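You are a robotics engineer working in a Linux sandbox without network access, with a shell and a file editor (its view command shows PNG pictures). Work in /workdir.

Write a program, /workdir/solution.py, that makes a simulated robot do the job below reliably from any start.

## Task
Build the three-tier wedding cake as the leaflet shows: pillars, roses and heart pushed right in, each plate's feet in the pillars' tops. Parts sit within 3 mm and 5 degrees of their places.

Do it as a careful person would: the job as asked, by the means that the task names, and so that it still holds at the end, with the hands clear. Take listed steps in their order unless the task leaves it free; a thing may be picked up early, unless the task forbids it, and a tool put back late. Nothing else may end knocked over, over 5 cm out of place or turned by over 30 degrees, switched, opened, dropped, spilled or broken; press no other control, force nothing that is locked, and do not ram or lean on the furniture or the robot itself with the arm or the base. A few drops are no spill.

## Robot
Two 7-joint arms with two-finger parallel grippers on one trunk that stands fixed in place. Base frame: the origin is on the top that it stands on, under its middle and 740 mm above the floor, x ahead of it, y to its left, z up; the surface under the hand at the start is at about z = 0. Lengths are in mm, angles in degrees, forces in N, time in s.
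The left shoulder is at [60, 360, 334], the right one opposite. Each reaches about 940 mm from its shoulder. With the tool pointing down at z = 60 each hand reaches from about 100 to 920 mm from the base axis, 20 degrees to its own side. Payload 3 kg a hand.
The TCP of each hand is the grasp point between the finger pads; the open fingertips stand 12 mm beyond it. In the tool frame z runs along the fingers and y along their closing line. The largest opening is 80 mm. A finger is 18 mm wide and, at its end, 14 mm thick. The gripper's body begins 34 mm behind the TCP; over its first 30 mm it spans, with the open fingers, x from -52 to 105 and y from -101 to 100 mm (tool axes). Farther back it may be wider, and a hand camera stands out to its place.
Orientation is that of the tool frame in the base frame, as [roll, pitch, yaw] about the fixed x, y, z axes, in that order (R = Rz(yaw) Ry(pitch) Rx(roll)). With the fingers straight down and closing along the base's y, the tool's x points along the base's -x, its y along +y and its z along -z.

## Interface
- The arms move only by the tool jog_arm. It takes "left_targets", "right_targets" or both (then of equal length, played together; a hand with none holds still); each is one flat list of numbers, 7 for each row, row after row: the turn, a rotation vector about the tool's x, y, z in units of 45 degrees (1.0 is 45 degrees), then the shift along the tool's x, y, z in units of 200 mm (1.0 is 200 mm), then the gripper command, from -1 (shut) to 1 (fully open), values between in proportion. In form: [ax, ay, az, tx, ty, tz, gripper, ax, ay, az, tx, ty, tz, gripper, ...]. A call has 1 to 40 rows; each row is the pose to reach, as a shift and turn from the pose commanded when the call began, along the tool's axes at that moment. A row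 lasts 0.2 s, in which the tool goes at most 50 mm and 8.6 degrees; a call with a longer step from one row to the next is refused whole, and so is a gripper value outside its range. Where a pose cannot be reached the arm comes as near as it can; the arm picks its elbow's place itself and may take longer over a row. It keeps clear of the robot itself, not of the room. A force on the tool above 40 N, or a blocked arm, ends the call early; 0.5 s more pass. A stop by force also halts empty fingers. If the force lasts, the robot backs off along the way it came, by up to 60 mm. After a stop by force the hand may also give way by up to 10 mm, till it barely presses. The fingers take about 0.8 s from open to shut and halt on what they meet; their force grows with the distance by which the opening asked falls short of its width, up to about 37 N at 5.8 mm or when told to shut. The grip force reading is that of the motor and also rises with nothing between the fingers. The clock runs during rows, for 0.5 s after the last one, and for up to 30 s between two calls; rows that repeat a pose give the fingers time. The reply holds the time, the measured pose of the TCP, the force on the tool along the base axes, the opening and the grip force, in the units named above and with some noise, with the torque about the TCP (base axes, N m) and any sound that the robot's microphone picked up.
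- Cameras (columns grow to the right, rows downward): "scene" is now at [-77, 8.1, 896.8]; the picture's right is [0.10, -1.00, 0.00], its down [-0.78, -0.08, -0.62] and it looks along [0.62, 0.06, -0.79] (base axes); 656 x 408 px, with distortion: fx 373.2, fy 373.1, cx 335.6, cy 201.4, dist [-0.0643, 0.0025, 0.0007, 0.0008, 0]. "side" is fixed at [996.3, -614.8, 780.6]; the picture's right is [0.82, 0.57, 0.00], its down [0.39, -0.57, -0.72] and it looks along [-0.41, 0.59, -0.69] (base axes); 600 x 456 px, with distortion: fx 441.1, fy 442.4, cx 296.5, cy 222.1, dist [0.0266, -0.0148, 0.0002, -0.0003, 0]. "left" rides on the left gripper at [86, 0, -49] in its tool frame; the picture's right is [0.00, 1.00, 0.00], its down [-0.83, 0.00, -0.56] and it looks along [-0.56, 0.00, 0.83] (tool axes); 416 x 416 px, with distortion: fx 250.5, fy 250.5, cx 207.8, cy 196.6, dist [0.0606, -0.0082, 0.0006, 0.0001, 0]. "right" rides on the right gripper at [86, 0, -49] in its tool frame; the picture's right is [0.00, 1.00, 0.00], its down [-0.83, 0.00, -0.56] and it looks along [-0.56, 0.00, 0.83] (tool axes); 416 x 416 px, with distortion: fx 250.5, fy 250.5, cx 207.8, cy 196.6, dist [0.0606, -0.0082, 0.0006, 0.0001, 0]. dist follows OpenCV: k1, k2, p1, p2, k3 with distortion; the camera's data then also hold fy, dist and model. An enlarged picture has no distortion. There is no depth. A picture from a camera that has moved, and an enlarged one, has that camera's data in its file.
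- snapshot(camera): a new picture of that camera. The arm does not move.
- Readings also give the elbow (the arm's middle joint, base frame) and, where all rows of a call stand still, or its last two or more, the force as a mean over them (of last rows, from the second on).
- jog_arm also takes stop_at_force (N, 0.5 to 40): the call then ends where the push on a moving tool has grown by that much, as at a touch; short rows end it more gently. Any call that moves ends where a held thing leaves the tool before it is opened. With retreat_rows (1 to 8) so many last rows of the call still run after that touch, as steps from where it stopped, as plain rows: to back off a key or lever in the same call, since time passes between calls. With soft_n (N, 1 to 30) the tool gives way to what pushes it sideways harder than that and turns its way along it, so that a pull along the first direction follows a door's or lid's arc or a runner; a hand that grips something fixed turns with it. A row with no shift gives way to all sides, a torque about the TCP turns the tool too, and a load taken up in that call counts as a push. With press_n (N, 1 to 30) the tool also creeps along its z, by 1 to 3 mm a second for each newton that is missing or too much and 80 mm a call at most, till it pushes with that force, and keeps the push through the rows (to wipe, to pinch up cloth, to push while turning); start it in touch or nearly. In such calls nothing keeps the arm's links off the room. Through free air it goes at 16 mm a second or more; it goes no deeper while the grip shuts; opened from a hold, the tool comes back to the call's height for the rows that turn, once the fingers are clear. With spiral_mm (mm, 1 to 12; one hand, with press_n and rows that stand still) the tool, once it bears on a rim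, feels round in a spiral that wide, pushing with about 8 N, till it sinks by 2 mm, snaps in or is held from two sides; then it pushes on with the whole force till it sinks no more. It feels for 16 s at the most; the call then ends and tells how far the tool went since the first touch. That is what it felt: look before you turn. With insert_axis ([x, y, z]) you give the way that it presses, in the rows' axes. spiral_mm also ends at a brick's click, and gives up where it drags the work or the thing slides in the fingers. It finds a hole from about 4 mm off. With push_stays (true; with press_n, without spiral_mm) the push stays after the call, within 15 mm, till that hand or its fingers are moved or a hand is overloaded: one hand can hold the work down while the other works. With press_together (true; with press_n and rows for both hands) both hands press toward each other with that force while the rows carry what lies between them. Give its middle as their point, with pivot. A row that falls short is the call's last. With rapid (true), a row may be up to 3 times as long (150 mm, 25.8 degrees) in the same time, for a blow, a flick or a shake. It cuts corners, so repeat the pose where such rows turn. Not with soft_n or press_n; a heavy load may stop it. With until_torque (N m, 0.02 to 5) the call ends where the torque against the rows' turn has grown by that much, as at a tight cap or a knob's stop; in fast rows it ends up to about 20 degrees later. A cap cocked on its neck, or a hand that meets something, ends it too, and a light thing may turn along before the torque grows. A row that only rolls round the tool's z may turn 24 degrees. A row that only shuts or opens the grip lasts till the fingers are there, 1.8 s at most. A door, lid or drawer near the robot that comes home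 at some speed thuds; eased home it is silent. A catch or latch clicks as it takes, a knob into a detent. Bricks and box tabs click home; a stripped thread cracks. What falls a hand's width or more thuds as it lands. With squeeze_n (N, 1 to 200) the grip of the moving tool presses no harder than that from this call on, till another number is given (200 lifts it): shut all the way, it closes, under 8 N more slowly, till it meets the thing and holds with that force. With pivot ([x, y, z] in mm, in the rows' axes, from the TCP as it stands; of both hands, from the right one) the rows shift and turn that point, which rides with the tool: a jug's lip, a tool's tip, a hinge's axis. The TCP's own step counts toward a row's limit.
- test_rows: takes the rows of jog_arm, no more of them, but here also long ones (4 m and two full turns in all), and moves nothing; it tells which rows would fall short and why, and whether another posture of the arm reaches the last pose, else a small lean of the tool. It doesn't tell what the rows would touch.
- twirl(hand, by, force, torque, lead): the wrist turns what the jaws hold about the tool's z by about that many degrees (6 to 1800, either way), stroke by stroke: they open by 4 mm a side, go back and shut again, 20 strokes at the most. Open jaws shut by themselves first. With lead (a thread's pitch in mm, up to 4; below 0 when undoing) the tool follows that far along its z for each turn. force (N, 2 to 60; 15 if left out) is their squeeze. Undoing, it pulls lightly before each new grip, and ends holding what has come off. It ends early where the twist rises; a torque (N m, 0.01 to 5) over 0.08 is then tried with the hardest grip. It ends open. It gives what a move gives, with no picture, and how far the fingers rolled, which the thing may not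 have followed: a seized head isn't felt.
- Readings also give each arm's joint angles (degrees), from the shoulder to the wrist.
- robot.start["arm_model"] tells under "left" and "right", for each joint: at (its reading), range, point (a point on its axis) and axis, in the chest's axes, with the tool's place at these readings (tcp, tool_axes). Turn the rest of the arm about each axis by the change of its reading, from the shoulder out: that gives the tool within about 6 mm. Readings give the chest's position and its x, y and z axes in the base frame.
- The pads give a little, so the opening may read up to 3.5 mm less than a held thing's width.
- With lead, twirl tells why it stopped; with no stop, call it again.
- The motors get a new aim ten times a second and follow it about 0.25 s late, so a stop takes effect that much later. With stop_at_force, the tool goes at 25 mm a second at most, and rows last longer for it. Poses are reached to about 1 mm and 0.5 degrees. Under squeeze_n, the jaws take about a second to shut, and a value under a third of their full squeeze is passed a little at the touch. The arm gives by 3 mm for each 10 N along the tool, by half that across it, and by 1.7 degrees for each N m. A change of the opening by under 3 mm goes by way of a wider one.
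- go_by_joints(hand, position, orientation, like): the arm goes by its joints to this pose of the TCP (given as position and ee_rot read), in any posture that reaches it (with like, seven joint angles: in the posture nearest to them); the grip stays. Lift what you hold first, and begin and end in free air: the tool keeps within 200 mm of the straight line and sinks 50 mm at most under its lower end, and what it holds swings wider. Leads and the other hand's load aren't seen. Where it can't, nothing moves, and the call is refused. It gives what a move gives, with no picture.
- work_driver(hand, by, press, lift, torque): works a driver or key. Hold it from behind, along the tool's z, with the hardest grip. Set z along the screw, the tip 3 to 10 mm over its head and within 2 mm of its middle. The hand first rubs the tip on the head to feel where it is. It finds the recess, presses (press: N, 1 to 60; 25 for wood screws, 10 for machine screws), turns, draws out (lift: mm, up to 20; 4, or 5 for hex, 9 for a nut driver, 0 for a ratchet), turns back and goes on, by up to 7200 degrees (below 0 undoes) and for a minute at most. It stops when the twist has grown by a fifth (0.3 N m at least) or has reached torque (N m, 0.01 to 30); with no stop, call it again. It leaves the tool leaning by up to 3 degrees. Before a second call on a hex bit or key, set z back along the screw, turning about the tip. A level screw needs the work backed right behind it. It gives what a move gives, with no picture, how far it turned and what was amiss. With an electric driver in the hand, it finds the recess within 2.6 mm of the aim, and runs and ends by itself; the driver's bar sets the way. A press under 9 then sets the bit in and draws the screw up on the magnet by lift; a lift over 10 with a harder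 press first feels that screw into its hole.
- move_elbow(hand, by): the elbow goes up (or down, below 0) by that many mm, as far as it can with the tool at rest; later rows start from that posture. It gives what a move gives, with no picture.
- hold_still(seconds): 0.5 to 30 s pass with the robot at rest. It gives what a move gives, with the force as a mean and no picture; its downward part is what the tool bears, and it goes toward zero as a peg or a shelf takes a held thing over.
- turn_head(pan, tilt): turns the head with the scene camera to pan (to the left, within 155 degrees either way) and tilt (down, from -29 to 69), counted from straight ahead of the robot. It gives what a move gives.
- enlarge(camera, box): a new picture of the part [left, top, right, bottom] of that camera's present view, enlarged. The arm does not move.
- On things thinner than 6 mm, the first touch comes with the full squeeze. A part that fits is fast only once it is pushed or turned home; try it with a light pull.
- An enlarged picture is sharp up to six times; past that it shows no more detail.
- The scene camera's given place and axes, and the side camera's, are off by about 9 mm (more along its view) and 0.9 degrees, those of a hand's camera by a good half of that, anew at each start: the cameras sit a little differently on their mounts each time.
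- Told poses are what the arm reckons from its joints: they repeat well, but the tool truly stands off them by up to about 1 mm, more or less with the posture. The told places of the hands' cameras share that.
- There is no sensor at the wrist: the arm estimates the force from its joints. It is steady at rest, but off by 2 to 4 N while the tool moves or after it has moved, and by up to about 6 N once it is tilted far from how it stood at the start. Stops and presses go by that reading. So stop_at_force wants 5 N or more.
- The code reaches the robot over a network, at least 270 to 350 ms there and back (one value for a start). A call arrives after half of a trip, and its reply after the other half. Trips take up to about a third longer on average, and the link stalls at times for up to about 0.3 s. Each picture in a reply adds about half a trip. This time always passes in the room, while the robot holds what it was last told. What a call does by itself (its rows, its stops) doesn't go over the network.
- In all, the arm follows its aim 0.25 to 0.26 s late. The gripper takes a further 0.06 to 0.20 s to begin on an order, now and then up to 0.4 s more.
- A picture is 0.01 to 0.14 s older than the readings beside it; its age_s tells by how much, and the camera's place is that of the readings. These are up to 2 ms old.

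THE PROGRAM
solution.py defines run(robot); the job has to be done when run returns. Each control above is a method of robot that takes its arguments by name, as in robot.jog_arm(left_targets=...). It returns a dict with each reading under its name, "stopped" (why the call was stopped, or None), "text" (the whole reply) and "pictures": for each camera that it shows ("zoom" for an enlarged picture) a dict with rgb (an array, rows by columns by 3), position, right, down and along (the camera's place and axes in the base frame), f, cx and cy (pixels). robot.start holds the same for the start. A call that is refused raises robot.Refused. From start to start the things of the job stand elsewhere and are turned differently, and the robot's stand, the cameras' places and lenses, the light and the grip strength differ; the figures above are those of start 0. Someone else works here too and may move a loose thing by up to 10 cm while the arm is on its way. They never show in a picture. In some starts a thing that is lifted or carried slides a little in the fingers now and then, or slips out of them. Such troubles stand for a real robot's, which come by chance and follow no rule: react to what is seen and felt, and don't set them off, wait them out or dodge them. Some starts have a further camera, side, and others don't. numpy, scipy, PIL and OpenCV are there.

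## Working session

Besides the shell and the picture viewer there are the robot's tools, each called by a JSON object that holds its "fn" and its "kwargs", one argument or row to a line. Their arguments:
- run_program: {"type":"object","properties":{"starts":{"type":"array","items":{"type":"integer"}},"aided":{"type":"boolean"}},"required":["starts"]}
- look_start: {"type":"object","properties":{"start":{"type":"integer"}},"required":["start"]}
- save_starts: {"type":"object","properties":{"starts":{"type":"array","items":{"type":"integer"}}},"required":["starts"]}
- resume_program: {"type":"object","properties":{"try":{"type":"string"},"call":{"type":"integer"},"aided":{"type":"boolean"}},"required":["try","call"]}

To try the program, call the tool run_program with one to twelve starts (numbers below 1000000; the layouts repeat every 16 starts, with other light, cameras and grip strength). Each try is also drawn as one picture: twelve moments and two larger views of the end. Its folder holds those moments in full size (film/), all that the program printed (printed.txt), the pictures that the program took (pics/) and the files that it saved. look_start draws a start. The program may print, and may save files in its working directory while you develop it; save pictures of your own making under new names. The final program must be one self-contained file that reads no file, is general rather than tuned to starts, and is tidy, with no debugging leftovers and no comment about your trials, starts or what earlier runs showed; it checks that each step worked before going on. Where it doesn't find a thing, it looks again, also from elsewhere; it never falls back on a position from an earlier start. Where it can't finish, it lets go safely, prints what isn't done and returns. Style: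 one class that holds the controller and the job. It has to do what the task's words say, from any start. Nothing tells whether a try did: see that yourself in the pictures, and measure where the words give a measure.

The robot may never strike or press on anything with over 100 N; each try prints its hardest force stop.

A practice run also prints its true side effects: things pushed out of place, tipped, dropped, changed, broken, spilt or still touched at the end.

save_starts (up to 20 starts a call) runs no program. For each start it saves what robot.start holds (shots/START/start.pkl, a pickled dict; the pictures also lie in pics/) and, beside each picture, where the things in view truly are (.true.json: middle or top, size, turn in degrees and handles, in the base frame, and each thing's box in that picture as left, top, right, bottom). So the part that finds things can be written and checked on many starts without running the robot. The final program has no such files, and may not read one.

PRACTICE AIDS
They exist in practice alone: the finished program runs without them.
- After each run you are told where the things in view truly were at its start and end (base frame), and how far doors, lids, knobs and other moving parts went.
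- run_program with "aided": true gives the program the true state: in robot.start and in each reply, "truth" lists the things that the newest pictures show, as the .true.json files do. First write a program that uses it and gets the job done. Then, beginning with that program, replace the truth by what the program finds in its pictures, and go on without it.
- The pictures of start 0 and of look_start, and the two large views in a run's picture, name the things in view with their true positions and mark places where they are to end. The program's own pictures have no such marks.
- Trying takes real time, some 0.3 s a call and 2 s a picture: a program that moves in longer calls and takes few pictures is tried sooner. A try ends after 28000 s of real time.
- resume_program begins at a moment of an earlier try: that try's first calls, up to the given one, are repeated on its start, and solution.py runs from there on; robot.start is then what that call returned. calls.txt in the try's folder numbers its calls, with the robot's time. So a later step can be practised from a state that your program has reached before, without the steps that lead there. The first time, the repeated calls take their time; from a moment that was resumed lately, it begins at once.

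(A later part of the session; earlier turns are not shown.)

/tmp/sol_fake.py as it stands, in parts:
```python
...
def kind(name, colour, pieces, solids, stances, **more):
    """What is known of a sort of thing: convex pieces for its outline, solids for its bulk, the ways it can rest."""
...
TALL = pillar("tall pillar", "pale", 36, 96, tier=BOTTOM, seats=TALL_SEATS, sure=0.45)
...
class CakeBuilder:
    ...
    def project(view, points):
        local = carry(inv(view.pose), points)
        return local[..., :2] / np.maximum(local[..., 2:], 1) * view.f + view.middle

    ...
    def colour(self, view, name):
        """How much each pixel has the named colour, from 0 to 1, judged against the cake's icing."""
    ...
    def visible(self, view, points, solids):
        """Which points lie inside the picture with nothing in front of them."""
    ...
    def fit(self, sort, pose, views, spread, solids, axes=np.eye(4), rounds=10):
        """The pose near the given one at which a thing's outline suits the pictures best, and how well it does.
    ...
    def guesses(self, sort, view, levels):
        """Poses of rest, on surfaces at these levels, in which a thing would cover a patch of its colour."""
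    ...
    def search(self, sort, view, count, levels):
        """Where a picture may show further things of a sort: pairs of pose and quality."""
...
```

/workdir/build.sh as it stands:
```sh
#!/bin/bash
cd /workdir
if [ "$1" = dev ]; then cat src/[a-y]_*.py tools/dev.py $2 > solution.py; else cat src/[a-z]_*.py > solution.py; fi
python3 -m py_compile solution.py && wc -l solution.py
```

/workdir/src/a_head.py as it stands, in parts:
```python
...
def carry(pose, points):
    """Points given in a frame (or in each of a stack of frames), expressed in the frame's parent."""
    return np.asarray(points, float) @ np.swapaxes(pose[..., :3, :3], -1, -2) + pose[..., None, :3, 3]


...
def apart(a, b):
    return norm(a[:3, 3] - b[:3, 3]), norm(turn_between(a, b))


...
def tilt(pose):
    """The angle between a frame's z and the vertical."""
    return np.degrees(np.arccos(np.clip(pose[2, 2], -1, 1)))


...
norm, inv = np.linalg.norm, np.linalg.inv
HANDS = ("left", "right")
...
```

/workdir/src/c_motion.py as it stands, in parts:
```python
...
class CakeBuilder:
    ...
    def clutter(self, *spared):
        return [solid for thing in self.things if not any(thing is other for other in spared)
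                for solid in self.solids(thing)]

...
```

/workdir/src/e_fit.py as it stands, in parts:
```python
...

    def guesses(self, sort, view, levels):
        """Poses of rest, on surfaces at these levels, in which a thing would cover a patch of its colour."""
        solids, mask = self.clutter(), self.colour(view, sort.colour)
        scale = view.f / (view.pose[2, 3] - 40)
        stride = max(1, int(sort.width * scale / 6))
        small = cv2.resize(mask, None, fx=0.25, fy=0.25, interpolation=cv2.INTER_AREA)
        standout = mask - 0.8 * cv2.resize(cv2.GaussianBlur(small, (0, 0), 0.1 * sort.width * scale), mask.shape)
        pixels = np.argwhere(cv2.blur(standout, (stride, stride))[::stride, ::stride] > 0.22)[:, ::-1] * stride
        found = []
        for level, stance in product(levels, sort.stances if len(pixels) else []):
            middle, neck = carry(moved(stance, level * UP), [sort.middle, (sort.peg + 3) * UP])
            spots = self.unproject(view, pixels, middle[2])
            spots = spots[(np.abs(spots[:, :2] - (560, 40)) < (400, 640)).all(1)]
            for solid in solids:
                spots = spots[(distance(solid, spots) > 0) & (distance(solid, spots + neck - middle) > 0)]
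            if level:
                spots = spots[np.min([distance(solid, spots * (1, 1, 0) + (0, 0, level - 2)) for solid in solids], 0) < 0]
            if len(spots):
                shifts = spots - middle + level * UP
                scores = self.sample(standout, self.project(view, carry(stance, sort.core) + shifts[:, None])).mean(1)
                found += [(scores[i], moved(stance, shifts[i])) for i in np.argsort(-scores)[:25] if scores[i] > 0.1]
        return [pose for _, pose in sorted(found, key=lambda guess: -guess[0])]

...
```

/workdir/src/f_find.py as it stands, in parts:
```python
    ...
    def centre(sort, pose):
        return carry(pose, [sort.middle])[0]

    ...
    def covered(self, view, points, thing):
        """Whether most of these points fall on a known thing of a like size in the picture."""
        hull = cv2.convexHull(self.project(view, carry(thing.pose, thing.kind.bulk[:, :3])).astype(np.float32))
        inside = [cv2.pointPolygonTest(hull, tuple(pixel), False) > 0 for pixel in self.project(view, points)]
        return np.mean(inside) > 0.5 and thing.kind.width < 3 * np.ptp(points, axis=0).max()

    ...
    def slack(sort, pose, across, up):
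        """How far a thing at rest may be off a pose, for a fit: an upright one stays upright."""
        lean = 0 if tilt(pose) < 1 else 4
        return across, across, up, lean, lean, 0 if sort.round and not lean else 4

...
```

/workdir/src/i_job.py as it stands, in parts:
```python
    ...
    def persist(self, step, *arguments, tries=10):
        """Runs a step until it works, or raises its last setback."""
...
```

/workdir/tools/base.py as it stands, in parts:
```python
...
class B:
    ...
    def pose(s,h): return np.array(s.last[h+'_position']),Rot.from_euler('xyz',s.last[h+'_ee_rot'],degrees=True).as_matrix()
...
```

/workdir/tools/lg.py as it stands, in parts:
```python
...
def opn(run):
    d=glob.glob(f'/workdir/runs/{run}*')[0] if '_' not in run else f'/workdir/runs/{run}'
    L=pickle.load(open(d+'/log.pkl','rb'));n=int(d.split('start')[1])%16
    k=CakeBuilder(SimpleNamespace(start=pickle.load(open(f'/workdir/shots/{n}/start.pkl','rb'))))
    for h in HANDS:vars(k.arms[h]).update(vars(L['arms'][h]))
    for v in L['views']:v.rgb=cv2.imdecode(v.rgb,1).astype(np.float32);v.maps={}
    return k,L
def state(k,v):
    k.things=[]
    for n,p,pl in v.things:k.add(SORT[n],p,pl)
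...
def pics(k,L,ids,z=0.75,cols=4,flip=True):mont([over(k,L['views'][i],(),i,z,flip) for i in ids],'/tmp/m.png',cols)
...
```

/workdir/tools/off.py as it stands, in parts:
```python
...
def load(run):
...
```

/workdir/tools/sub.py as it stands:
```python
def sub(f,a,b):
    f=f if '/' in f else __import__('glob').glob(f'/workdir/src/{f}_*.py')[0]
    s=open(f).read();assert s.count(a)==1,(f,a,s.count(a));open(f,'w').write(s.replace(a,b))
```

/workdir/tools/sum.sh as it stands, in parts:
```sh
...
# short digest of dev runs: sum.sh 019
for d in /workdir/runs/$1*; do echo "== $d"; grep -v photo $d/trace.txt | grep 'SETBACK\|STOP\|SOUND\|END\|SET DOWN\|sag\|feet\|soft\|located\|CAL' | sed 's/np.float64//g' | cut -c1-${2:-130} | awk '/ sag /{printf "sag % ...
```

```bash
cd /workdir && cat > /tmp/ed.py <<'E'
from sub import sub
sub('i','''            with suppress(Setback):
                self.persist(self.make_room, tries=4)
''','''            try:
                self.persist(self.make_room, tries=4)
            except Setback:
                self.clear_hands()
''')
sub('a','from contextlib import suppress\n','')
sub('i','''        for hand in HANDS:
            try:
                self.persist(self.withdraw, hand, tries=3)
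            except Setback as trouble:
                print(f"The {hand} hand is not clear: {trouble}")
        undone''','''        self.clear_hands()
        undone''')
sub('i','''    def build(self):''','''    def clear_hands(self):
        for hand in HANDS:
            try:
                self.persist(self.withdraw, hand, tries=3)
            except Setback as trouble:
                print(f"The {hand} hand is not clear: {trouble}")

    def build(self):''')
E
PYTHONPATH=$PYTHONPATH:tools python3 /tmp/ed.py && ./build.sh dev; cat > /tmp/t14.py <<'E'
from lg import *
k,L=opn('019_start14')
tgt=[p for n,p,pl in L['things'] if 'tall' in n]
ids=[v.n for v in L['views'] if v.stack[-2:]==['scan','look'] and v.n>11][:19]
print([(p[:3,3].round(),round(tilt(p))) for p in tgt],ids)
for i in ids:
    v=L['views'][i];state(k,v)
    if i==ids[0]:P=None
    hang=[t for t in L['views'][ids[-1]+3].things if 'tall' in t[0]]
    P=[p for n,p,pl in hang if not any(norm(p[:3,3]-t.pose[:3,3])<15 for t in L and [SimpleNamespace(pose=q) for m,q,_ in L['views'][ids[-1]].things])][0]
    vis=k.visible(v,carry(P,TALL.core),k.clutter()).mean()
    if vis<0.3 or i==ids[0]:print(i,'vis %.2f'%vis);continue
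    g=k.guesses(TALL,v,(0,12,44,85,88,95) if ids.index(i)>2 else (0,))
    rank=[j for j,p in enumerate(g) if apart(p,P)[0]<12 and tilt(p)<5][:1]
    hits=k.search(TALL,v,1,(0,12,44,85,88,95))
    print(i,'vis %.2f'%vis,'q %.2f'%k.fit(TALL,P,[v],(2,2,0,0,0,0),k.clutter())[1],'rank',rank,len(g),'covered',[o.kind.name for o in k.things if o.kind.colour=='pale' and k.covered(v,carry(P,TALL.core),o)],[(tuple(k.centre(TALL,p).round().astype(int).tolist()),round(m,2)) for p,m in hits][:7])
print(P[:3,3])
E
PYTHONPATH=$PYTHONPATH:tools python3 /tmp/t14.py | cut -c1-300
```

```text
1688 solution.py
[(array([639.,  91.,  52.]), 0), (array([638.,   8.,  52.]), 0), (array([ 600., -359.,   14.]), 91)] [19, 29, 37, 39, 40, 41, 42, 43, 45, 47, 49, 51, 55, 56, 57, 59, 60, 62]
19 vis 1.00
29 vis 0.00
37 vis 0.93 q 0.35 rank [] 800 covered [] [((575, -133, 24), 0.73), ((582, -135, 24), 0.33), ((608, -52, 12), 0.22), ((558, -108, 24), 0.37), ((546, -27, 12), 0.1), ((544, -36, 24), 0.11), ((606, -63, 24), 0.23)]
39 vis 0.00
40 vis 0.00
41 vis 0.83 q 0.39 rank [157] 4769 covered [] [((579, -126, 24), 0.72), ((585, -129, 24), 0.14), ((706, -243, 60), 0.02), ((707, -207, 96), 0.55), ((707, -203, 104), 0.51), ((419, -102, 12), 0.06), ((707, -235, 72), 0.04)]
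42 vis 0.00
43 vis 0.00
45 vis 0.00
47 vis 0.97 q 0.50 rank [38] 4542 covered [] [((584, -132, 24), 0.28), ((581, -133, 24), 0.65), ((708, -234, 96), 0.56), ((708, -238, 104), 0.53), ((589, -145, 52), 0.36), ((593, -149, 60), 0.33), ((609, -170, 52), 0.17)]
49 vis 0.53 q 0.28 rank [] 4779 covered [] [((575, -134, 24), 0.77), ((697, -154, 56), 0.29), ((460, -310, 52), 0.17), ((459, -311, 60), 0.17), ((580, -138, 24), 0.29), ((557, -111, 24), 0.29), ((597, -52, 12), 0.26)]
51 vis 0.67 q 0.23 rank [] 4800 covered [] [((758, -428, 12), 0.17), ((762, -441, 12), 0.28), ((702, -249, 56), 0.28), ((715, -341, 12), 0.24), ((758, -424, 12), 0.43), ((761, -453, 12), 0.27), ((766, -474, 12), 0.15)]
55 vis 0.02
56 vis 0.88 q 0.48 rank [397] 4800 covered [] [((582, -134, 24), 0.29), ((693, -224, 104), 0.54), ((611, -55, 12), 0.27), ((606, -61, 24), 0.16), ((577, -131, 24), 0.77), ((573, -130, 52), 0.23), ((575, -134, 60), 0.19)]
57 vis 0.00
59 vis 0.00
60 vis 0.00
62 vis 0.97 q 0.56 rank [0] 3796 covered [] [((747, -317, 52), 0.56), ((743, -319, 60), 0.53), ((723, -196, 56), 0.22), ((701, -229, 72), 0.7), ((711, -4, 12), 0.22), ((614, -52, 12), 0.3), ((791, -294, 12), 0.35)]
[ 746.55 -315.46    0.  ]
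```

```bash
cd /workdir && cat > /tmp/ed.py <<'E'
from sub import sub
sub('e','''    def guesses(self, sort, view, levels):
        """Poses of rest, on surfaces at these levels, in which a thing would cover a patch of its colour."""
''','''    def accounted_for(self, view, colour):
        """The pixels that known things of a colour take up."""
        taken = np.zeros(view.rgb.shape[:2], np.uint8)
        for thing in self.things:
            for piece in thing.kind.pieces if thing.kind.colour == colour else []:
                points = carry(thing.pose, piece)
                if carry(inv(view.pose), points)[:, 2].min() > 50:
                    cv2.fillConvexPoly(taken, cv2.convexHull(self.project(view, points).round().astype(np.int32)), 1)
        return cv2.dilate(taken, np.ones((3, 3), np.uint8)) > 0

    def guesses(self, sort, view, levels):
        """Poses of rest, on surfaces at these levels, in which a thing would cover a new patch of its colour."""
''')
sub('e','''        pixels = np.argwhere(cv2.blur''','''        standout[self.accounted_for(view, sort.colour)] = 0
        pixels = np.argwhere(cv2.blur''')
E
PYTHONPATH=$PYTHONPATH:tools python3 /tmp/ed.py && ./build.sh dev; PYTHONPATH=$PYTHONPATH:tools python3 /tmp/t14.py | grep rank | cut -c1-300; grep -n "ADD tall" runs/019_start14/trace.txt | head -8; PYTHONPATH=$PYTHONPATH:tools python3 -c "
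from lg import *
k,L=opn('019_start14');pics(k,L,[19,37,41,47],0.9,4,False)"
```

```text
1699 solution.py
37 vis 0.93 q 0.35 rank [] 800 covered [] [((466, -310, 52), 0.11), ((467, -311, 60), 0.1), ((202, 253, 12), 0.1), ((320, 139, 12), 0.08), ((222, 235, 12), 0.07), ((290, 168, 12), 0.04), ((345, 112, 12), 0.15)]
41 vis 0.83 q 0.39 rank [36] 3514 covered [] [((741, -319, 60), 0.46), ((742, -325, 52), 0.44), ((750, -361, 24), 0.16), ((740, -293, 96), 0.38), ((744, -347, 12), 0.33), ((739, -287, 104), 0.36), ((741, -310, 72), 0.49)]
47 vis 0.97 q 0.50 rank [0] 1371 covered [] [((744, -319, 52), 0.5), ((744, -320, 60), 0.49), ((847, -32, 12), 0.26), ((847, -29, 12), 0.17), ((758, -309, 12), 0.08), ((844, -61, 12), 0.17), ((849, -31, 12), 0.19)]
49 vis 0.53 q 0.28 rank [] 1766 covered [] [((697, -154, 56), 0.29), ((693, -151, 56), 0.2), ((682, -168, 56), 0.1), ((735, -108, 12), 0.0), ((699, -142, 56), 0.21), ((745, -99, 12), 0.0), ((334, -345, 52), 0.1)]
51 vis 0.67 q 0.23 rank [585] 1396 covered [] [((758, -428, 12), 0.18), ((762, -441, 12), 0.28), ((762, -453, 12), 0.27), ((758, -424, 12), 0.44), ((766, -474, 12), 0.15), ((765, -482, 12), 0.09), ((766, -488, 12), 0.14)]
56 vis 0.88 q 0.48 rank [86] 2712 covered [] [((594, 555, 12), 0.0), ((857, 459, 12), 0.06), ((856, 378, 12), 0.05), ((857, 427, 12), 0.03), ((593, 544, 12), 0.05), ((855, 473, 12), 0.1), ((859, 486, 12), 0.06)]
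62 vis 0.97 q 0.56 rank [0] 2194 covered [] [((747, -317, 52), 0.56), ((743, -319, 60), 0.53), ((789, -295, 12), 0.3), ((767, -303, 12), 0.32), ((798, -286, 12), 0.27), ((785, -296, 52), -0.01), ((867, 36, 12), 0.07)]
70:94/125 #47 ADD tall pillar [ 610.5 -166.6   12.9] t90.3 y130.2 
73:94/126 #48 ADD tall pillar [ 703.9 -221.2    8. ] t0.0 y0.0 
158:418/660 #103 ADD tall pillar [ 746.5 -315.5    0. ] t0.0 y0.0 
183:442/681 #111 ADD tall pillar [ 609.7 -167.1   16.1] t91.6 y130.5 
215:458/702 #119 ADD tall pillar [ 739.9 -314.     7.3] t2.6 y21.1 
358:614/925 #202 ADD tall pillar [638.7  91.1  52. ] t0.0 y29.6 placed
393:652/980 #222 ADD tall pillar [638.1   7.9  52. ] t0.0 y59.6 placed
412:686/1021 #236 ADD tall pillar [ 599.6 -358.9   13.5] t91.0 y-102.0 
```

View /tmp/m.png

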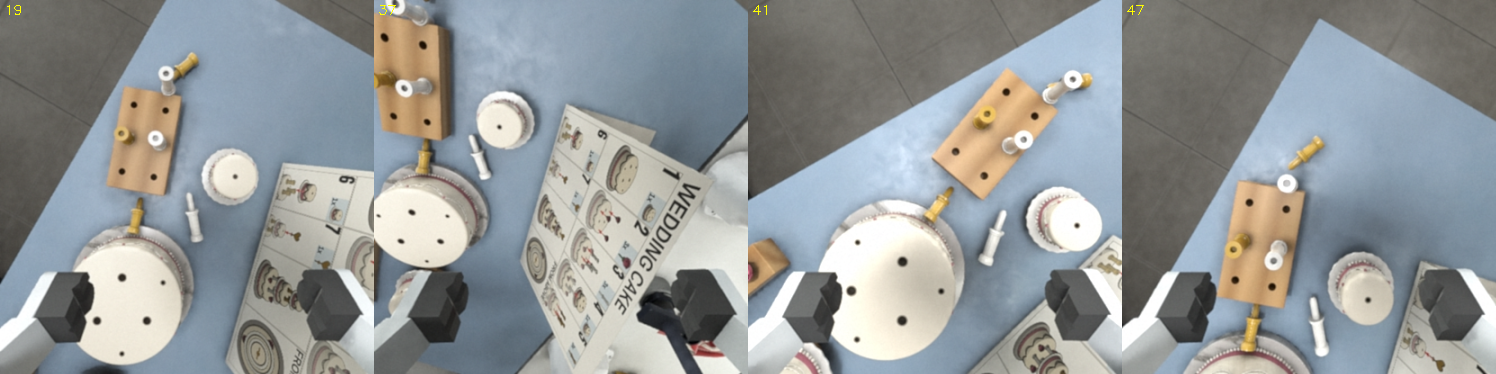

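```bash
cd /workdir && cat > /tmp/ed.py <<'E'
from sub import sub
sub('f','''                    pose, mark = self.fit(sort, pose, [close], self.slack(sort, pose, 2, 0), self.clutter(), rounds=8)
''','''                    pose, mark = self.fit(sort, pose, [close], self.slack(sort, pose, 2, 0), self.clutter(), rounds=8)
                    if sort.peg and 0.6 * sort.sure < mark < sort.sure:
                        pose, mark = self.fit(sort, pose, [close], (2, 2, 0, 4, 4, 4), self.clutter())
''')
E
PYTHONPATH=$PYTHONPATH:tools python3 /tmp/ed.py && ./build.sh dev
```

```text
1701 solution.py
```

{"fn": "run_program", "kwargs": {
  "starts": [104,110,111,114,122,117],
  "aided": true
}}

```text
start 104: the program ran to its end; ended at 813 s after 389 calls; force stops 0; side effects: none; picture: runs/021_start104/film.png
truly, at the start (base frame, mm): middle cake tier middle [496.0, 347.0, 62.0], turned 116.0 degrees; top cake tier middle [513.0, -114.0, 57.0], turned 81.0 degrees; heart topper middle [731.0, 495.0, 60.0], turned 87.0 degrees; tall white pillar middle [671.0, -212.0, 56.0], turned 76.0 degrees; short gold pillar middle [736.0, -294.0, 37.0], turned 122.0 degrees; sugar rose middle [722.0, 303.0, 47.0], turned 87.0 degrees; tall white pillar middle [686.0, -151.0, 56.0], turned 76.0 degrees; short gold pillar middle [744.0, -166.0, 53.0], turned 76.0 degrees; sugar rose middle [725.0, 367.0, 47.0], turned 87.0 degrees; tall white pillar middle [702.0, -90.0, 56.0], turned 76.0 degrees; short gold pillar middle [734.0, 23.0, 13.0], turned 161.0 degrees; sugar rose middle [728.0, 431.0, 47.0], turned 87.0 degrees; narrow wooden riser middle [513.0, -114.0, 18.0], turned 81.0 degrees; wedding cake leaflet middle [287.0, -122.0, 133.0],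 turned 89.0 degrees; bottom cake tier middle [615.0, 100.0, 44.0], turned 90.0 degrees; pillar block middle [715.0, -159.0, 22.0], turned 76.0 degrees
truly, at the end (base frame, mm): middle cake tier middle [614.0, 100.0, 174.0], turned 89.0 degrees; top cake tier middle [614.0, 100.0, 273.0], turned 90.0 degrees; heart topper middle [614.0, 99.0, 317.0], turned 90.0 degrees; tall white pillar middle [638.0, 142.0, 100.0], turned 106.0 degrees; short gold pillar middle [629.0, 72.0, 216.0], turned 153.0 degrees; sugar rose middle [694.0, 100.0, 91.0], turned 72.0 degrees; tall white pillar middle [639.0, 58.0, 100.0], turned 91.0 degrees; short gold pillar middle [631.0, 127.0, 216.0], turned 90.0 degrees; sugar rose middle [576.0, 32.0, 91.0], turned 59.0 degrees; tall white pillar middle [567.0, 100.0, 100.0], turned 90.0 degrees; short gold pillar middle [582.0, 100.0, 216.0], turned -31.0 degrees; sugar rose middle [575.0, 168.0, 91.0], turned 57.0 degrees
The cake is built.

start 110: the program ran to its end; ended at 877 s after 385 calls; force stops 0; side effects: wc middle broken; picture: runs/021_start110/film.png
truly, at the start (base frame, mm): middle cake tier middle [550.0, 288.0, 62.0], turned 108.0 degrees; top cake tier middle [559.0, -233.0, 57.0], turned 93.0 degrees; heart topper middle [709.0, 430.0, 60.0], turned 99.0 degrees; tall white pillar middle [742.0, -316.0, 56.0], turned 123.0 degrees; short gold pillar middle [747.0, -371.0, 13.0], turned -25.0 degrees; sugar rose middle [739.0, 241.0, 47.0], turned 99.0 degrees; tall white pillar middle [705.0, -219.0, 56.0], turned 110.0 degrees; short gold pillar middle [761.0, -199.0, 53.0], turned 110.0 degrees; sugar rose middle [729.0, 304.0, 47.0], turned 99.0 degrees; tall white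 pillar middle [580.0, -130.0, 13.0], turned -138.0 degrees; short gold pillar middle [677.0, -77.0, 18.0], turned -164.0 degrees; sugar rose middle [719.0, 367.0, 47.0], turned 99.0 degrees; bottom cake tier middle [615.0, 50.0, 44.0], turned 90.0 degrees; narrow wooden riser middle [559.0, -233.0, 18.0], turned 93.0 degrees; wide wooden riser middle [550.0, 288.0, 18.0], turned 108.0 degrees; wedding cake leaflet middle [331.0, -134.0, 133.0], turned 104.0 degrees
truly, at the end (base frame, mm): middle cake tier middle [571.0, 303.0, 61.0], turned 105.0 degrees; top cake tier middle [559.0, -233.0, 57.0], turned 93.0 degrees; heart topper middle [709.0, 430.0, 60.0], turned 99.0 degrees; tall white pillar middle [639.0, 9.0, 100.0], turned -141.0 degrees; short gold pillar middle [745.0, -396.0, 13.0], turned -97.0 degrees; sugar rose middle [694.0, 50.0, 91.0], turned 83.0 degrees; tall white pillar middle [639.0, 92.0, 100.0], turned 139.0 degrees; short gold pillar middle [761.0, -199.0, 53.0], turned 110.0 degrees; sugar rose middle [576.0, -18.0, 91.0], turned 69.0 degrees; tall white pillar middle [567.0, 50.0, 100.0], turned 29.0 degrees; short gold pillar middle [590.0, -409.0, 13.0], turned -10.0 degrees; sugar rose middle [575.0, 119.0, 91.0], turned 68.0 degrees
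Setback: the fingers missed the tall pillar
Setback: there is no room to take the tall pillar this way
Setback: the middle tier slipped from between the hands
Setback: the middle tier did not come up between the hands
Setback: the middle tier is not where it should be
Setback: the middle tier is not where it should be
Setback: the middle tier is not where it should be
Setback: the middle tier is not where it should be
Setback: the middle tier is not where it should be
Setback: the middle tier is not where it should be
Setback: the middle tier is not where it should be
Setback: the middle tier is not where it should be
Giving up: the middle tier is not where it should be
Not done: middle tier, short pillar, top tier, heart

start 111: the program ran to its end; ended at 250 s after 133 calls; force stops 0; side effects: none; picture: runs/021_start111/film.png
truly, at the start (base frame, mm): middle cake tier middle [591.0, 292.0, 62.0], turned 93.0 degrees; top cake tier middle [545.0, -185.0, 57.0], turned 76.0 degrees; heart topper middle [794.0, 409.0, 60.0], turned 93.0 degrees; tall white pillar middle [706.0, -306.0, 56.0], turned 106.0 degrees; short gold pillar middle [750.0, -407.0, 13.0], turned -6.0 degrees; sugar rose middle [803.0, 217.0, 47.0], turned 93.0 degrees; tall white pillar middle [689.0, -245.0, 56.0], turned 106.0 degrees; short gold pillar middle [747.0, -229.0, 53.0], turned 106.0 degrees; sugar rose middle [800.0, 281.0, 47.0], turned 93.0 degrees; tall white pillar middle [672.0, -185.0, 56.0], turned 106.0 degrees; short gold pillar middle [729.0, -168.0, 53.0], turned 106.0 degrees; sugar rose middle [797.0, 345.0, 47.0], turned 93.0 degrees; wedding cake leaflet middle [312.0, -283.0, 133.0], turned 78.0 degrees; narrow wooden riser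 middle [545.0, -185.0, 18.0], turned 76.0 degrees; bottom cake tier middle [615.0, 50.0, 44.0], turned 90.0 degrees; pillar block middle [718.0, -237.0, 22.0], turned 106.0 degrees
truly, at the end (base frame, mm): middle cake tier middle [591.0, 292.0, 62.0], turned 93.0 degrees; top cake tier middle [545.0, -185.0, 57.0], turned 76.0 degrees; heart topper middle [794.0, 409.0, 60.0], turned 93.0 degrees; tall white pillar middle [706.0, -306.0, 56.0], turned 106.0 degrees; short gold pillar middle [750.0, -407.0, 13.0], turned -6.0 degrees; sugar rose middle [803.0, 217.0, 47.0], turned 93.0 degrees; tall white pillar middle [689.0, -245.0, 56.0], turned 106.0 degrees; short gold pillar middle [747.0, -229.0, 53.0], turned 106.0 degrees; sugar rose middle [800.0, 281.0, 47.0], turned 93.0 degrees; tall white pillar middle [672.0, -185.0, 56.0], turned 106.0 degrees; short gold pillar middle [729.0, -168.0, 53.0], turned 106.0 degrees; sugar rose middle [797.0, 345.0, 47.0], turned 93.0 degrees; wedding cake leaflet middle [312.0, -283.0, 133.0], turned 78.0 degrees
Setback: the bottom tier was not found
Setback: the bottom tier was not found
Setback: the bottom tier was not found
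Giving up: the bottom tier was not found
Not done: rose, tall pillar, middle tier, short pillar, top tier, heart

start 114: the program ran to its end; ended at 712 s after 357 calls; force stops 0; side effects: none; picture: runs/021_start114/film.png
truly, at the start (base frame, mm): middle cake tier middle [496.0, 309.0, 62.0], turned 96.0 degrees; top cake tier middle [524.0, -167.0, 57.0], turned 97.0 degrees; heart topper middle [739.0, 470.0, 60.0], turned 102.0 degrees; tall white pillar middle [750.0, -355.0, 13.0], turned 62.0 degrees; short gold pillar middle [721.0, -273.0, 53.0], turned 69.0 degrees; sugar rose middle [779.0, 282.0, 47.0], turned 102.0 degrees; tall white pillar middle [687.0, -193.0, 56.0], turned 69.0 degrees; short gold pillar middle [743.0, -214.0, 53.0], turned 69.0 degrees; sugar rose middle [766.0, 345.0, 47.0], turned 102.0 degrees; tall white pillar middle [709.0, -134.0, 56.0], turned 69.0 degrees; short gold pillar middle [765.0, -155.0, 53.0], turned 69.0 degrees; sugar rose middle [753.0, 408.0, 47.0], turned 102.0 degrees; wedding cake leaflet middle [340.0, -152.0, 133.0], turned 92.0 degrees; bottom cake tier middle [615.0, 50.0, 44.0], turned 90.0 degrees; narrow wooden riser middle [524.0, -167.0, 18.0], turned 97.0 degrees; wide wooden riser middle [496.0, 309.0, 18.0], turned 96.0 degrees
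truly, at the end (base frame, mm): middle cake tier middle [614.0, 50.0, 174.0], turned 90.0 degrees; top cake tier middle [615.0, 50.0, 273.0], turned 90.0 degrees; heart topper middle [615.0, 50.0, 317.0], turned 90.0 degrees; tall white pillar middle [566.0, 49.0, 100.0], turned 120.0 degrees; short gold pillar middle [630.0, 78.0, 216.0], turned 107.0 degrees; sugar rose middle [576.0, 118.0, 91.0], turned 88.0 degrees; tall white pillar middle [638.0, 91.0, 100.0], turned 87.0 degrees; short gold pillar middle [583.0, 50.0, 216.0], turned 70.0 degrees; sugar rose middle [576.0, -19.0, 91.0], turned 74.0 degrees; tall white pillar middle [639.0, 8.0, 100.0], turned 82.0 degrees; short gold pillar middle [630.0, 22.0, 216.0], turned 87.0 degrees; sugar rose middle [693.0, 50.0, 91.0], turned 72.0 degrees
The cake is built.

start 122: the program ran to its end; ended at 1635 s after 928 calls; force stops 0; side effects: none; picture: runs/021_start122/film.png
truly, at the start (base frame, mm): middle cake tier middle [537.0, 271.0, 62.0], turned 93.0 degrees; top cake tier middle [581.0, -233.0, 57.0], turned 95.0 degrees; heart topper middle [753.0, 420.0, 60.0], turned 81.0 degrees; tall white pillar middle [730.0, -295.0, 56.0], turned 95.0 degrees; short gold pillar middle [790.0, -290.0, 53.0], turned 95.0 degrees; sugar rose middle [724.0, 230.0, 47.0], turned 81.0 degrees; tall white pillar middle [724.0, -232.0, 56.0], turned 95.0 degrees; short gold pillar middle [784.0, -227.0, 53.0], turned 95.0 degrees; sugar rose middle [734.0, 293.0, 47.0], turned 81.0 degrees; tall white pillar middle [667.0, -140.0, 13.0], turned -73.0 degrees; short gold pillar middle [731.0, -117.0, 37.0], turned 156.0 degrees; sugar rose middle [743.0, 356.0, 47.0], turned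 81.0 degrees; wedding cake leaflet middle [354.0, -341.0, 133.0], turned 100.0 degrees; narrow wooden riser middle [581.0, -233.0, 18.0], turned 95.0 degrees; bottom cake tier middle [615.0, 50.0, 44.0], turned 90.0 degrees; pillar block middle [754.0, -230.0, 22.0], turned 95.0 degrees
truly, at the end (base frame, mm): middle cake tier middle [616.0, 51.0, 174.0], turned 89.0 degrees; top cake tier middle [600.0, -304.0, 39.0], turned 104.0 degrees; heart topper middle [753.0, 420.0, 60.0], turned 81.0 degrees; tall white pillar middle [639.0, 9.0, 100.0], turned 125.0 degrees; short gold pillar middle [632.0, 79.0, 216.0], turned 124.0 degrees; sugar rose middle [576.0, -19.0, 91.0], turned 41.0 degrees; tall white pillar middle [639.0, 92.0, 100.0], turned 129.0 degrees; short gold pillar middle [631.0, 23.0, 216.0], turned 109.0 degrees; sugar rose middle [694.0, 50.0, 91.0], turned 66.0 degrees; tall white pillar middle [567.0, 50.0, 100.0], turned -60.0 degrees; short gold pillar middle [584.0, 51.0, 216.0], turned -130.0 degrees; sugar rose middle [575.0, 118.0, 91.0], turned 52.0 degrees; wedding cake leaflet middle [354.0, -341.0, 133.0], turned 100.0 degrees
Setback: the right hand met something on its way
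Setback: there is no room to take the tall pillar this way
Setback: the top tier is not where it should be
Setback: the top tier is not where it should be
Setback: the top tier is not where it should be
Setback: the top tier is not where it should be
Setback: the top tier is not where it should be
Setback: the top tier is not where it should be
Setback: the top tier is not where it should be
Setback: the top tier is not where it should be
Setback: the top tier is not where it should be
Setback: the top tier is not where it should be
Giving up: the top tier is not where it should be
Not done: top tier, heart

start 117: the program ran to its end; ended at 358 s after 184 calls; force stops 0; side effects: none; picture: runs/021_start117/film.png
truly, at the start (base frame, mm): middle cake tier middle [566.0, 319.0, 62.0], turned 83.0 degrees; top cake tier middle [588.0, -172.0, 57.0], turned 82.0 degrees; heart topper middle [705.0, 456.0, 60.0], turned 99.0 degrees; tall white pillar middle [721.0, -282.0, 56.0], turned 95.0 degrees; short gold pillar middle [781.0, -276.0, 53.0], turned 95.0 degrees; sugar rose middle [734.0, 266.0, 47.0], turned 99.0 degrees; tall white pillar middle [715.0, -219.0, 56.0], turned 95.0 degrees; short gold pillar middle [775.0, -213.0, 53.0], turned 95.0 degrees; sugar rose middle [724.0, 329.0, 47.0], turned 99.0 degrees; tall white pillar middle [709.0, -156.0, 56.0], turned 95.0 degrees; short gold pillar middle [769.0, -151.0, 53.0], turned 95.0 degrees; sugar rose middle [715.0, 392.0, 47.0], turned 99.0 degrees; bottom cake tier middle [615.0, 50.0, 44.0], turned 90.0 degrees; wedding cake leaflet middle [328.0, -146.0, 133.0], turned 93.0 degrees; narrow wooden riser middle [588.0, -172.0, 18.0], turned 82.0 degrees; flower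 block middle [719.0, 361.0, 22.0], turned 99.0 degrees
truly, at the end (base frame, mm): middle cake tier middle [566.0, 319.0, 62.0], turned 83.0 degrees; top cake tier middle [588.0, -172.0, 57.0], turned 82.0 degrees; heart topper middle [705.0, 456.0, 60.0], turned 99.0 degrees; tall white pillar middle [639.0, 91.0, 100.0], turned 125.0 degrees; short gold pillar middle [781.0, -276.0, 53.0], turned 95.0 degrees; sugar rose middle [576.0, -18.0, 91.0], turned 68.0 degrees; tall white pillar middle [567.0, 50.0, 100.0], turned 125.0 degrees; short gold pillar middle [775.0, -213.0, 53.0], turned 95.0 degrees; sugar rose middle [576.0, 119.0, 91.0], turned 68.0 degrees; tall white pillar middle [639.0, 8.0, 100.0], turned 109.0 degrees; short gold pillar middle [769.0, -151.0, 53.0], turned 95.0 degrees; sugar rose middle [694.0, 50.0, 91.0], turned 83.0 degrees; wedding cake leaflet middle [328.0, -146.0, 133.0], turned 93.0 degrees; bottom cake tier middle [615.0, 50.0, 44.0], turned 90.0 degrees
Setback: there is no free way for the left hand
Setback: there is no free way for the left hand
Setback: there is no free way for the left hand
Setback: there is no free way for the left hand
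Setback: there is no free way for the left hand
Setback: there is no free way for the left hand
Setback: there is no free way for the left hand
Setback: there is no free way for the left hand
Setback: there is no free way for the left hand
Setback: there is no free way for the left hand
Giving up: there is no free way for the left hand
Setback: there is no free way for the left hand
Setback: there is no free way for the left hand
Setback: there is no free way for the left hand
The left hand is not clear: there is no free way for the left hand
Not done: middle tier, short pillar, top tier, heart
```

```bash
cd /workdir; grep -v "photo" runs/021_start110/trace.txt | awk '/CRADLE/{f=1} f' | sed 's/np.float64//g;s/array//g' | cut -c1-190 | head -50
```

```text
569/742 #277 CRADLE [(19, (24.0), 2, ([ -32.,   35.,   37.,  106.,  -14.,   63., -145.])), (19, (-156.0), 15, ([ 58.,  40.,  -2.,  96., -19.,  30.,  48.]))]
569/742 #277  park right
590/760 #278   . jog l 30 [635.4 326.4 130.1] t161.0 y24.3 lag [0.38 0.22] F [-1.7  0.6 -1.4] gap 60.30 0.00 
598/768 #279   . jog r 35 [465.6 250.1 129.1] t161.1 y-155.8 lag [0.85 0.18] F [-0.6  0.6 -0.3] gap 59.50 0.10 
600/770 #280   . go_ r 0 [465.8 249.9 129.9] t160.9 y-155.8 lag [0.24 0.23] F [-0.5  0.7  0.2] gap 59.50 0.20 
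600/774 #282  fit 137 refit middle tier [109, 110] q 0.55 [550.7 288.1  95. ] t0.0 y-161.7 d [-0. -0.  0.] a0.0
602/775 #283   . jog l 3 [636.  326.4  69. ] t161.0 y24.3 lag [0.9  0.22] F [ 0.4  1.9 -1.7] gap 60.30 0.10 
602/775 #283   . jog r 3 [465.6 249.5  70. ] t160.9 y-155.7 lag [0.34 0.14] F [-0.2  0.5  0.6] gap 59.50 0.10 
605/778 #284   . jog l 8 [636.1 326.8  39.7] t161.0 y24.4 lag [0.59 0.19] F [ 0.9  2.  -1.1] gap 60.30 0.00 
605/778 #284   . jog r 8 [465.6 249.5  39.3] t160.9 y-155.7 lag [0.58 0.14] F [-0.5  1.3  1.1] gap 59.50 0.00 
606/780 #285   . jog l 4 [627.9 322.5  40.2] t161.0 y24.4 lag [0.71 0.19] F [0.8 2.4 0.3] gap 60.30 0.00 
606/780 #285   . jog r 4 [473.9 252.7  39.8] t160.9 y-155.7 lag [0.7  0.14] F [0.7 0.3 1.6] gap 59.50 0.10 
612/789 #286   . jog l 24 [621.4 320.5  40.6] t161.1 y24.3 lag [2.73 0.24] F [5.  4.9 0.6] gap 60.60 0.80 
612/789 #286   . jog r 24 [479.6 256.7  39.2] t161.0 y-155.6 lag [2.71 0.06] F [-5.8 -2.2  2.2] gap 59.80 0.30 
615/794 #287   . jog l 10 [619.9 319.9  54.5] t161.1 y24.3 lag [1.11 0.24] F [ 2.7  3.  -3.2] gap 60.30 0.50 
615/794 #287   . jog r 10 [480.7 256.7  53.7] t161.0 y-155.7 lag [1.92 0.04] F [-3.5  0.7 -0.4] gap 59.80 1.10 
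615/795 #288  sag left 2.50
615/797 #289  sag right 0.50
625/807 #290   . jog l 40 [688.9  58.9 176. ] t161.1 y6.1 lag [1.05 0.1 ] F [0.2 1.8 0.5] gap 60.30 0.10 
625/807 #290   . jog r 40 [540.1  43.2 176.5] t161.0 y-173.8 lag [0.32 0.14] F [-0.9  1.5  0.7] gap 59.50 0.20 
626/809 #291   . jog l 2 [690.1  58.3 176.4] t161.1 y6.2 lag [0.64 0.24] F [-0.3  1.4  0.3] gap 60.30 0.10 
626/809 #291   . jog r 2 [539.7  42.2 176.6] t160.9 y-173.7 lag [0.69 0.33] F [-0.6  1.4  1. ] gap 59.50 0.10 
626/810 #292  sag left inf
626/812 #293  sag right inf
628/813 #294   . jog l 2 [707.9  59.9 176.3] t161.0 y6.1 lag [0.54 0.13] F [0.3 1.  0. ] gap 60.30 0.10 
628/813 #294   . jog r 2 [522.3  40.1 176.5] t160.9 y-173.7 lag [0.34 0.39] F [-2.3  2.4  0.4] gap 59.50 0.20 
630/815 #295   . jog l 6 [707.7  59.9 266.6] t161.1 y6.2 lag [0.26 0.24] F [ 2.1  0.7 -0.2] gap 60.30 0.00 
630/815 #295   . jog r 6 [522.2  39.8 266.6] t160.9 y-173.7 lag [0.48 0.33] F [-0.7  0.   1.4] gap 59.50 0.00 
630/815 #295 SETBACK the middle tier slipped from between the hands
630/815 #295 RECOVER
630/815 #295  park left
638/821 #296   . jog l 31 [340.5 529.8 419.6] t180.0 y180.0 lag [0.7 0. ] F [ 0.8  1.6 -0.8] gap 60.30 0.10 
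642/825 #297   . jog r 17 [ 650.1 -231.2  397. ] t146.1 y119.0 lag [0.19 0.3 ] F [0.2 0.  1. ] gap 59.50 0.00 
647/831 #299   . jog l 15 [622.7 254.8 393.5] t146.0 y89.9 lag [0.74 0.26] F [-0.4  2.8 -0.2] gap 60.30 0.10 
647/834 #301  fit 145 take_stock middle tier [117] q 0.76 [551.1 290.1  95. ] t0.0 y180.0 d [ 0.6 -0.1  0. ] a0.0
647/834 #301 ADD middle tier [551.1 290.1  95. ] t0.0 y180.0 
647/835 #301  park left
652/839 #302   . jog l 16 [340.4 529.8 420.3] t179.8 y179.9 lag [0.56 0.22] F [ 0.1  1.  -1.5] gap 60.30 0.20 
657/844 #303   . jog r 19 [507.9 208.7 252.9] t169.1 y-120.7 lag [0.71 0.15] F [-1.1  1.3  0.1] gap 59.50 0.10 
657/845 #304  measure right [550. 290.  95.] t0.0 y-163.8
657/845 #304  park right
664/852 #305   . jog r 31 [ 339.5 -530.1  420.5] t179.7 y-179.8 lag [0.74 0.35] F [-0.1  0.7  1. ] gap 59.50 0.10 
666/854 #306   . go_ r 0 [ 340.1 -530.2  419.8] t179.9 y180.0 lag [0.3  0.14] F [-0.7  0.4  0.1] gap 59.50 0.10 
669/857 #307   . jog l 10 [500.5 321.9 264. ] t179.7 y149.7 lag [0.32 0.22] F [-0.5  2.8  0.1] gap 60.30 0.00 
669/858 #308  measure left [550.3 290.2  95. ] t0.0 y-163.8
669/858 #308  fit 146 locate middle tier [118, 119] q 0.77 [550.8 290.4  94.5] t0.8 y-163.8 d [ 0.7  0.3 -0.5] a0.8
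669/858 #308  located [550.2 290.1  95. ] t0.0 y-163.8
669/872 #308 CRADLE [(19, (28.0), 2, ([ -34.,   35.,   37.,  108.,  -12.,   61., -143.])), (19, (-152.0), 13, ([ 58.,  39.,  -1.,  97., -18.,  28.,  43.]))]
669/872 #308  park right
690/891 #309   . jog l 30 [632.7 333.7 129.9] t161.2 y28.2 lag [0.61 0.22] F [ 0.2  1.2 -1.2] gap 60.30 0.00 
```

```bash
cd /workdir && PYTHONPATH=$PYTHONPATH:tools python3 -c "
from lg import *
k,L=opn('021_start110')
ids=[v.n for v in L['views'] if 'mount_middle' in v.stack or 'locate' in v.stack][:16];print([(i,L['views'][i].stack[-1]) for i in ids])
pics(k,L,ids[2:14],0.7,6)
for i in ids:print(i,[(t['centre'],t['tilt'],t['yaw']) for t in L['views'][i].truth if 'middle' in t['name']])
"
```

```text
[(107, 'look'), (108, 'look'), (109, 'mount_middle'), (110, 'mount_middle'), (111, 'sag'), (112, 'sag'), (113, 'sag'), (114, 'sag'), (118, 'look'), (119, 'look'), (120, 'mount_middle'), (121, 'mount_middle'), (122, 'sag'), (123, 'sag'), (124, 'look'), (128, 'look')]
107 [([550.0, 288.0, 62.0], 0, 108.0)]
108 [([550.0, 288.0, 62.0], 0, 108.0)]
109 [([550.0, 288.0, 62.0], 0, 108.0)]
110 [([550.0, 288.0, 62.0], 0, 108.0)]
111 [([552.0, 289.0, 75.0], 2, 109.0)]
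112 [([552.0, 289.0, 75.0], 2, 109.0)]
113 [([550.0, 290.0, 62.0], 0, 106.0)]
114 [([550.0, 290.0, 62.0], 0, 106.0)]
118 [([550.0, 290.0, 62.0], 0, 106.0)]
119 [([550.0, 290.0, 62.0], 0, 106.0)]
120 [([550.0, 290.0, 62.0], 0, 106.0)]
121 [([550.0, 290.0, 62.0], 0, 106.0)]
122 [([554.0, 292.0, 69.0], 5, 106.0)]
123 [([557.0, 293.0, 62.0], 0, 106.0)]
124 [([571.0, 303.0, 61.0], 3, 105.0)]
128 [([571.0, 303.0, 61.0], 3, 105.0)]
```

View /tmp/m.png

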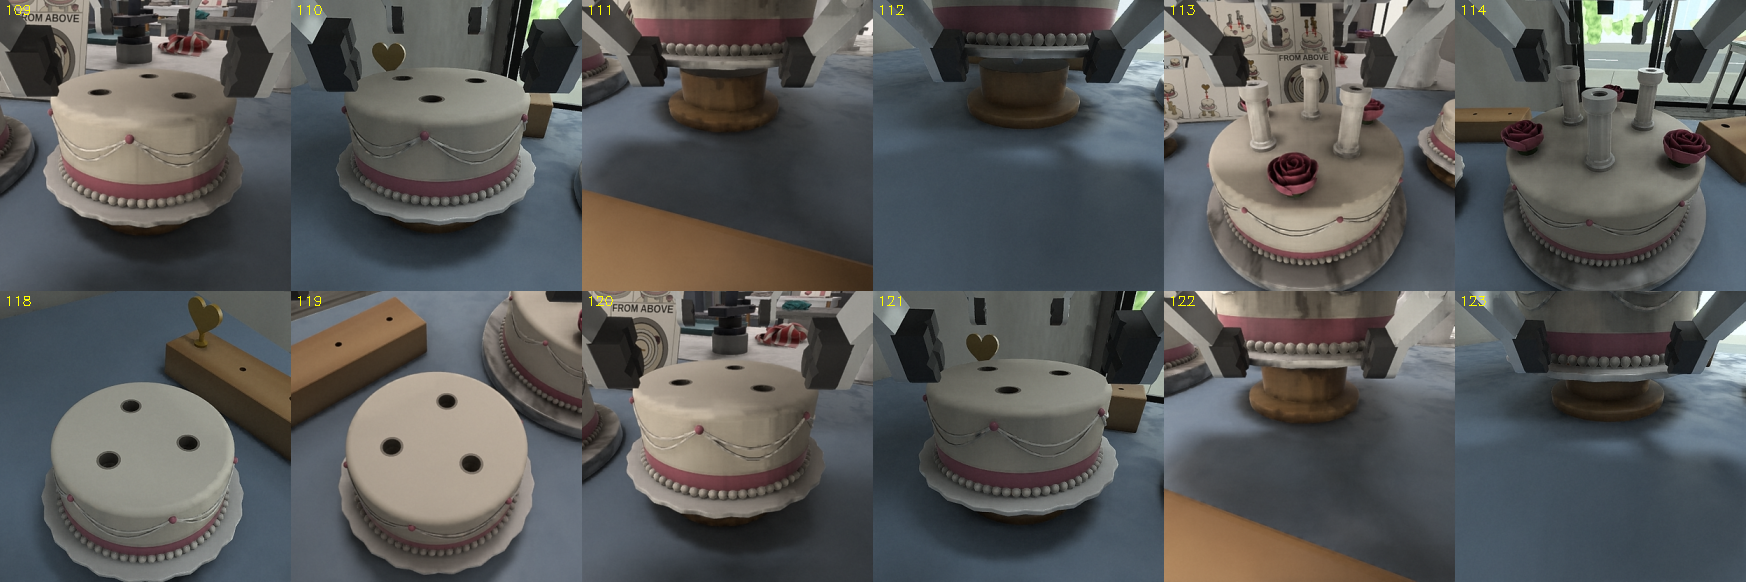

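```bash
cd /workdir && cat > tools/carry.py <<'E'
from lg import *
for r in sys.argv[1:]:
    L=pickle.load(open(f'/workdir/runs/{r}/log.pkl','rb'));tr=open(f'/workdir/runs/{r}/trace.txt').read().split('\n')
    s=[l.split()[0].split('/')[0]+':'+l.split()[-1] for l in tr if ' sag ' in l]
    V=[v for v in L['views'] if v.stack[-1]=='sag' or 'sag' in v.stack]
    print(r,[l.split('CRADLE')[1].replace('np.float64','')[:14] for l in tr if 'CRADLE' in l],s)
    print('    ',[(t['centre'][2],t['tilt']) for v in V for t in v.truth or [] if 'middle' in t['name']])
E
PYTHONPATH=$PYTHONPATH:tools python3 tools/carry.py 019_start1 019_start3 019_start8 021_start104 021_start114 021_start122 021_start110; grep -v photo runs/021_start110/trace.txt | awk '/CRADLE/{n++} n==2' | cut -c1-150 | sed -n 11,32p
```

```text
019_start1 [] ['386:2.00', '386:1.50', '396:2.50', '396:1.50', '411:0.75', '411:0.25']
     [(76.0, 0), (76.0, 0), (197.0, 1), (197.0, 1), (174.0, 0), (174.0, 0)]
019_start3 [] ['438:1.00', '438:1.00', '450:2.50', '450:1.75', '464:0.00', '464:0.00']
     [(76.0, 1), (76.0, 1), (197.0, 0), (197.0, 1), (174.0, 0), (174.0, 0)]
019_start8 [] ['382:1.25', '382:0.50', '394:2.50', '394:1.50', '408:0.50', '408:0.50']
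     [(76.0, 0), (76.0, 0), (197.0, 1), (197.0, 1), (174.0, 0), (174.0, 0)]
021_start104 [' [(24, (39.0),'] ['527:1.75', '527:1.00', '539:-0.25', '539:2.50', '553:-0.25', '553:0.00']
     [(76.0, 1), (76.0, 1), (198.0, 1), (198.0, 1), (174.0, 0), (174.0, 0)]
021_start114 [' [(21.5, (65.0'] ['435:2.50', '435:0.50', '446:4.00', '446:-0.25', '460:0.25', '460:0.50']
     [(75.0, 1), (75.0, 1), (197.0, 2), (197.0, 2), (174.0, 0), (174.0, 0)]
021_start122 [' [(24, (45.0),'] ['594:0.75', '594:1.50', '604:1.00', '604:1.75', '619:-0.25', '619:0.50']
     [(76.0, 0), (76.0, 0), (198.0, 0), (197.0, 0), (174.0, 0), (174.0, 0)]
021_start110 [' [(19, (24.0),', ' [(19, (28.0),'] ['615:2.50', '615:0.50', '626:inf', '626:inf', '715:5.75', '715:14.50']
     [(75.0, 2), (75.0, 2), (62.0, 0), (62.0, 0), (69.0, 5), (62.0, 0)]
707/910 #316   . jog l 4 [624.7 330.2  39.7] t161.1 y28.2 lag [0.48 0.22] F [ 0.7  1.2 -2. ] gap 60.30 0.00 
707/910 #316   . jog r 4 [475.8 250.5  40. ] t160.9 y-152.1 lag [0.29 0.28] F [-1.4 -0.5  0.9] gap 59.50 0.00 
712/919 #317   . jog l 24 [619.2 327.8  40.3] t161.3 y28.5 lag [3.56 0.44] F [6.8 5.7 0.1] gap 60.30 0.10 
712/919 #317   . jog r 24 [480.4 254.3  39.5] t160.9 y-151.9 lag [3.52 0.15] F [-8.2 -3.   2. ] gap 59.80 0.50 
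715/923 #318   . jog l 10 [617.4 325.9  54.9] t161.2 y28.2 lag [1.02 0.28] F [ 3.4  2.7 -3.9] gap 60.30 0.80 
715/923 #318   . jog r 10 [482.6 254.3  53.4] t161.1 y-151.8 lag [1.93 0.1 ] F [-3.1 -0.5 -0.4] gap 59.80 0.10 
715/925 #319  sag left 5.75
715/926 #320  sag right 14.50
718/929 #321   . jog l 7 [619.6 325.3  50.6] t161.5 y28.3 lag [11.27  0.58] F [-5.   0.3 24.5] gap 60.30 0.30 
718/929 #321   . jog r 7 [484.1 256.3  48.4] t160.4 y-152.1 lag [8.76 0.66] F [-2.8  0.1 13.2] gap 59.80 1.00 
727/940 #322   . jog l 40 [620.5 329.2  31.5] t160.5 y28.1 lag [11.    0.75] F [-0.2  1.5  0. ] gap 60.30 0.20 
727/940 #322   . jog r 40 [477.7 250.   33.6] t161.2 y-151.8 lag [8.51 0.36] F [-0.7  1.3 -0.2] gap 59.50 0.10 
730/945 #323   . jog l 9 [632.6 334.6  39.5] t160.8 y28.2 lag [0.64 0.22] F [0.6 3.  0.8] gap 60.30 0.10 
730/945 #323   . jog r 9 [467.7 245.9  39.4] t161.2 y-151.8 lag [0.56 0.2 ] F [-0.1  1.8 -0.4] gap 59.50 0.10 
732/947 #324   . jog l 6 [632.  334.  129.1] t161.0 y28.2 lag [0.76 0.02] F [ 0.2  1.4 -2.6] gap 60.30 0.00 
732/947 #324   . jog r 6 [468.4 246.  130.1] t161.2 y-151.8 lag [0.49 0.2 ] F [-0.6  0.  -0.4] gap 59.50 0.10 
732/947 #324 SETBACK the middle tier did not come up between the hands
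732/947 #324 RECOVER
732/947 #324  park left
740/953 #325   . jog l 33 [339.7 529.  419.8] t179.6 y179.9 lag [1.04 0.37] F [ 0.5  1.8 -1. ] gap 60.30 0.00 
742/956 #326   . jog r 6 [508.  208.7 252.2] t169.3 y-120.6 lag [1.2  0.23] F [-0.2  1.5  0.5] gap 59.50 0.00 
742/957 #327  measure right None
```

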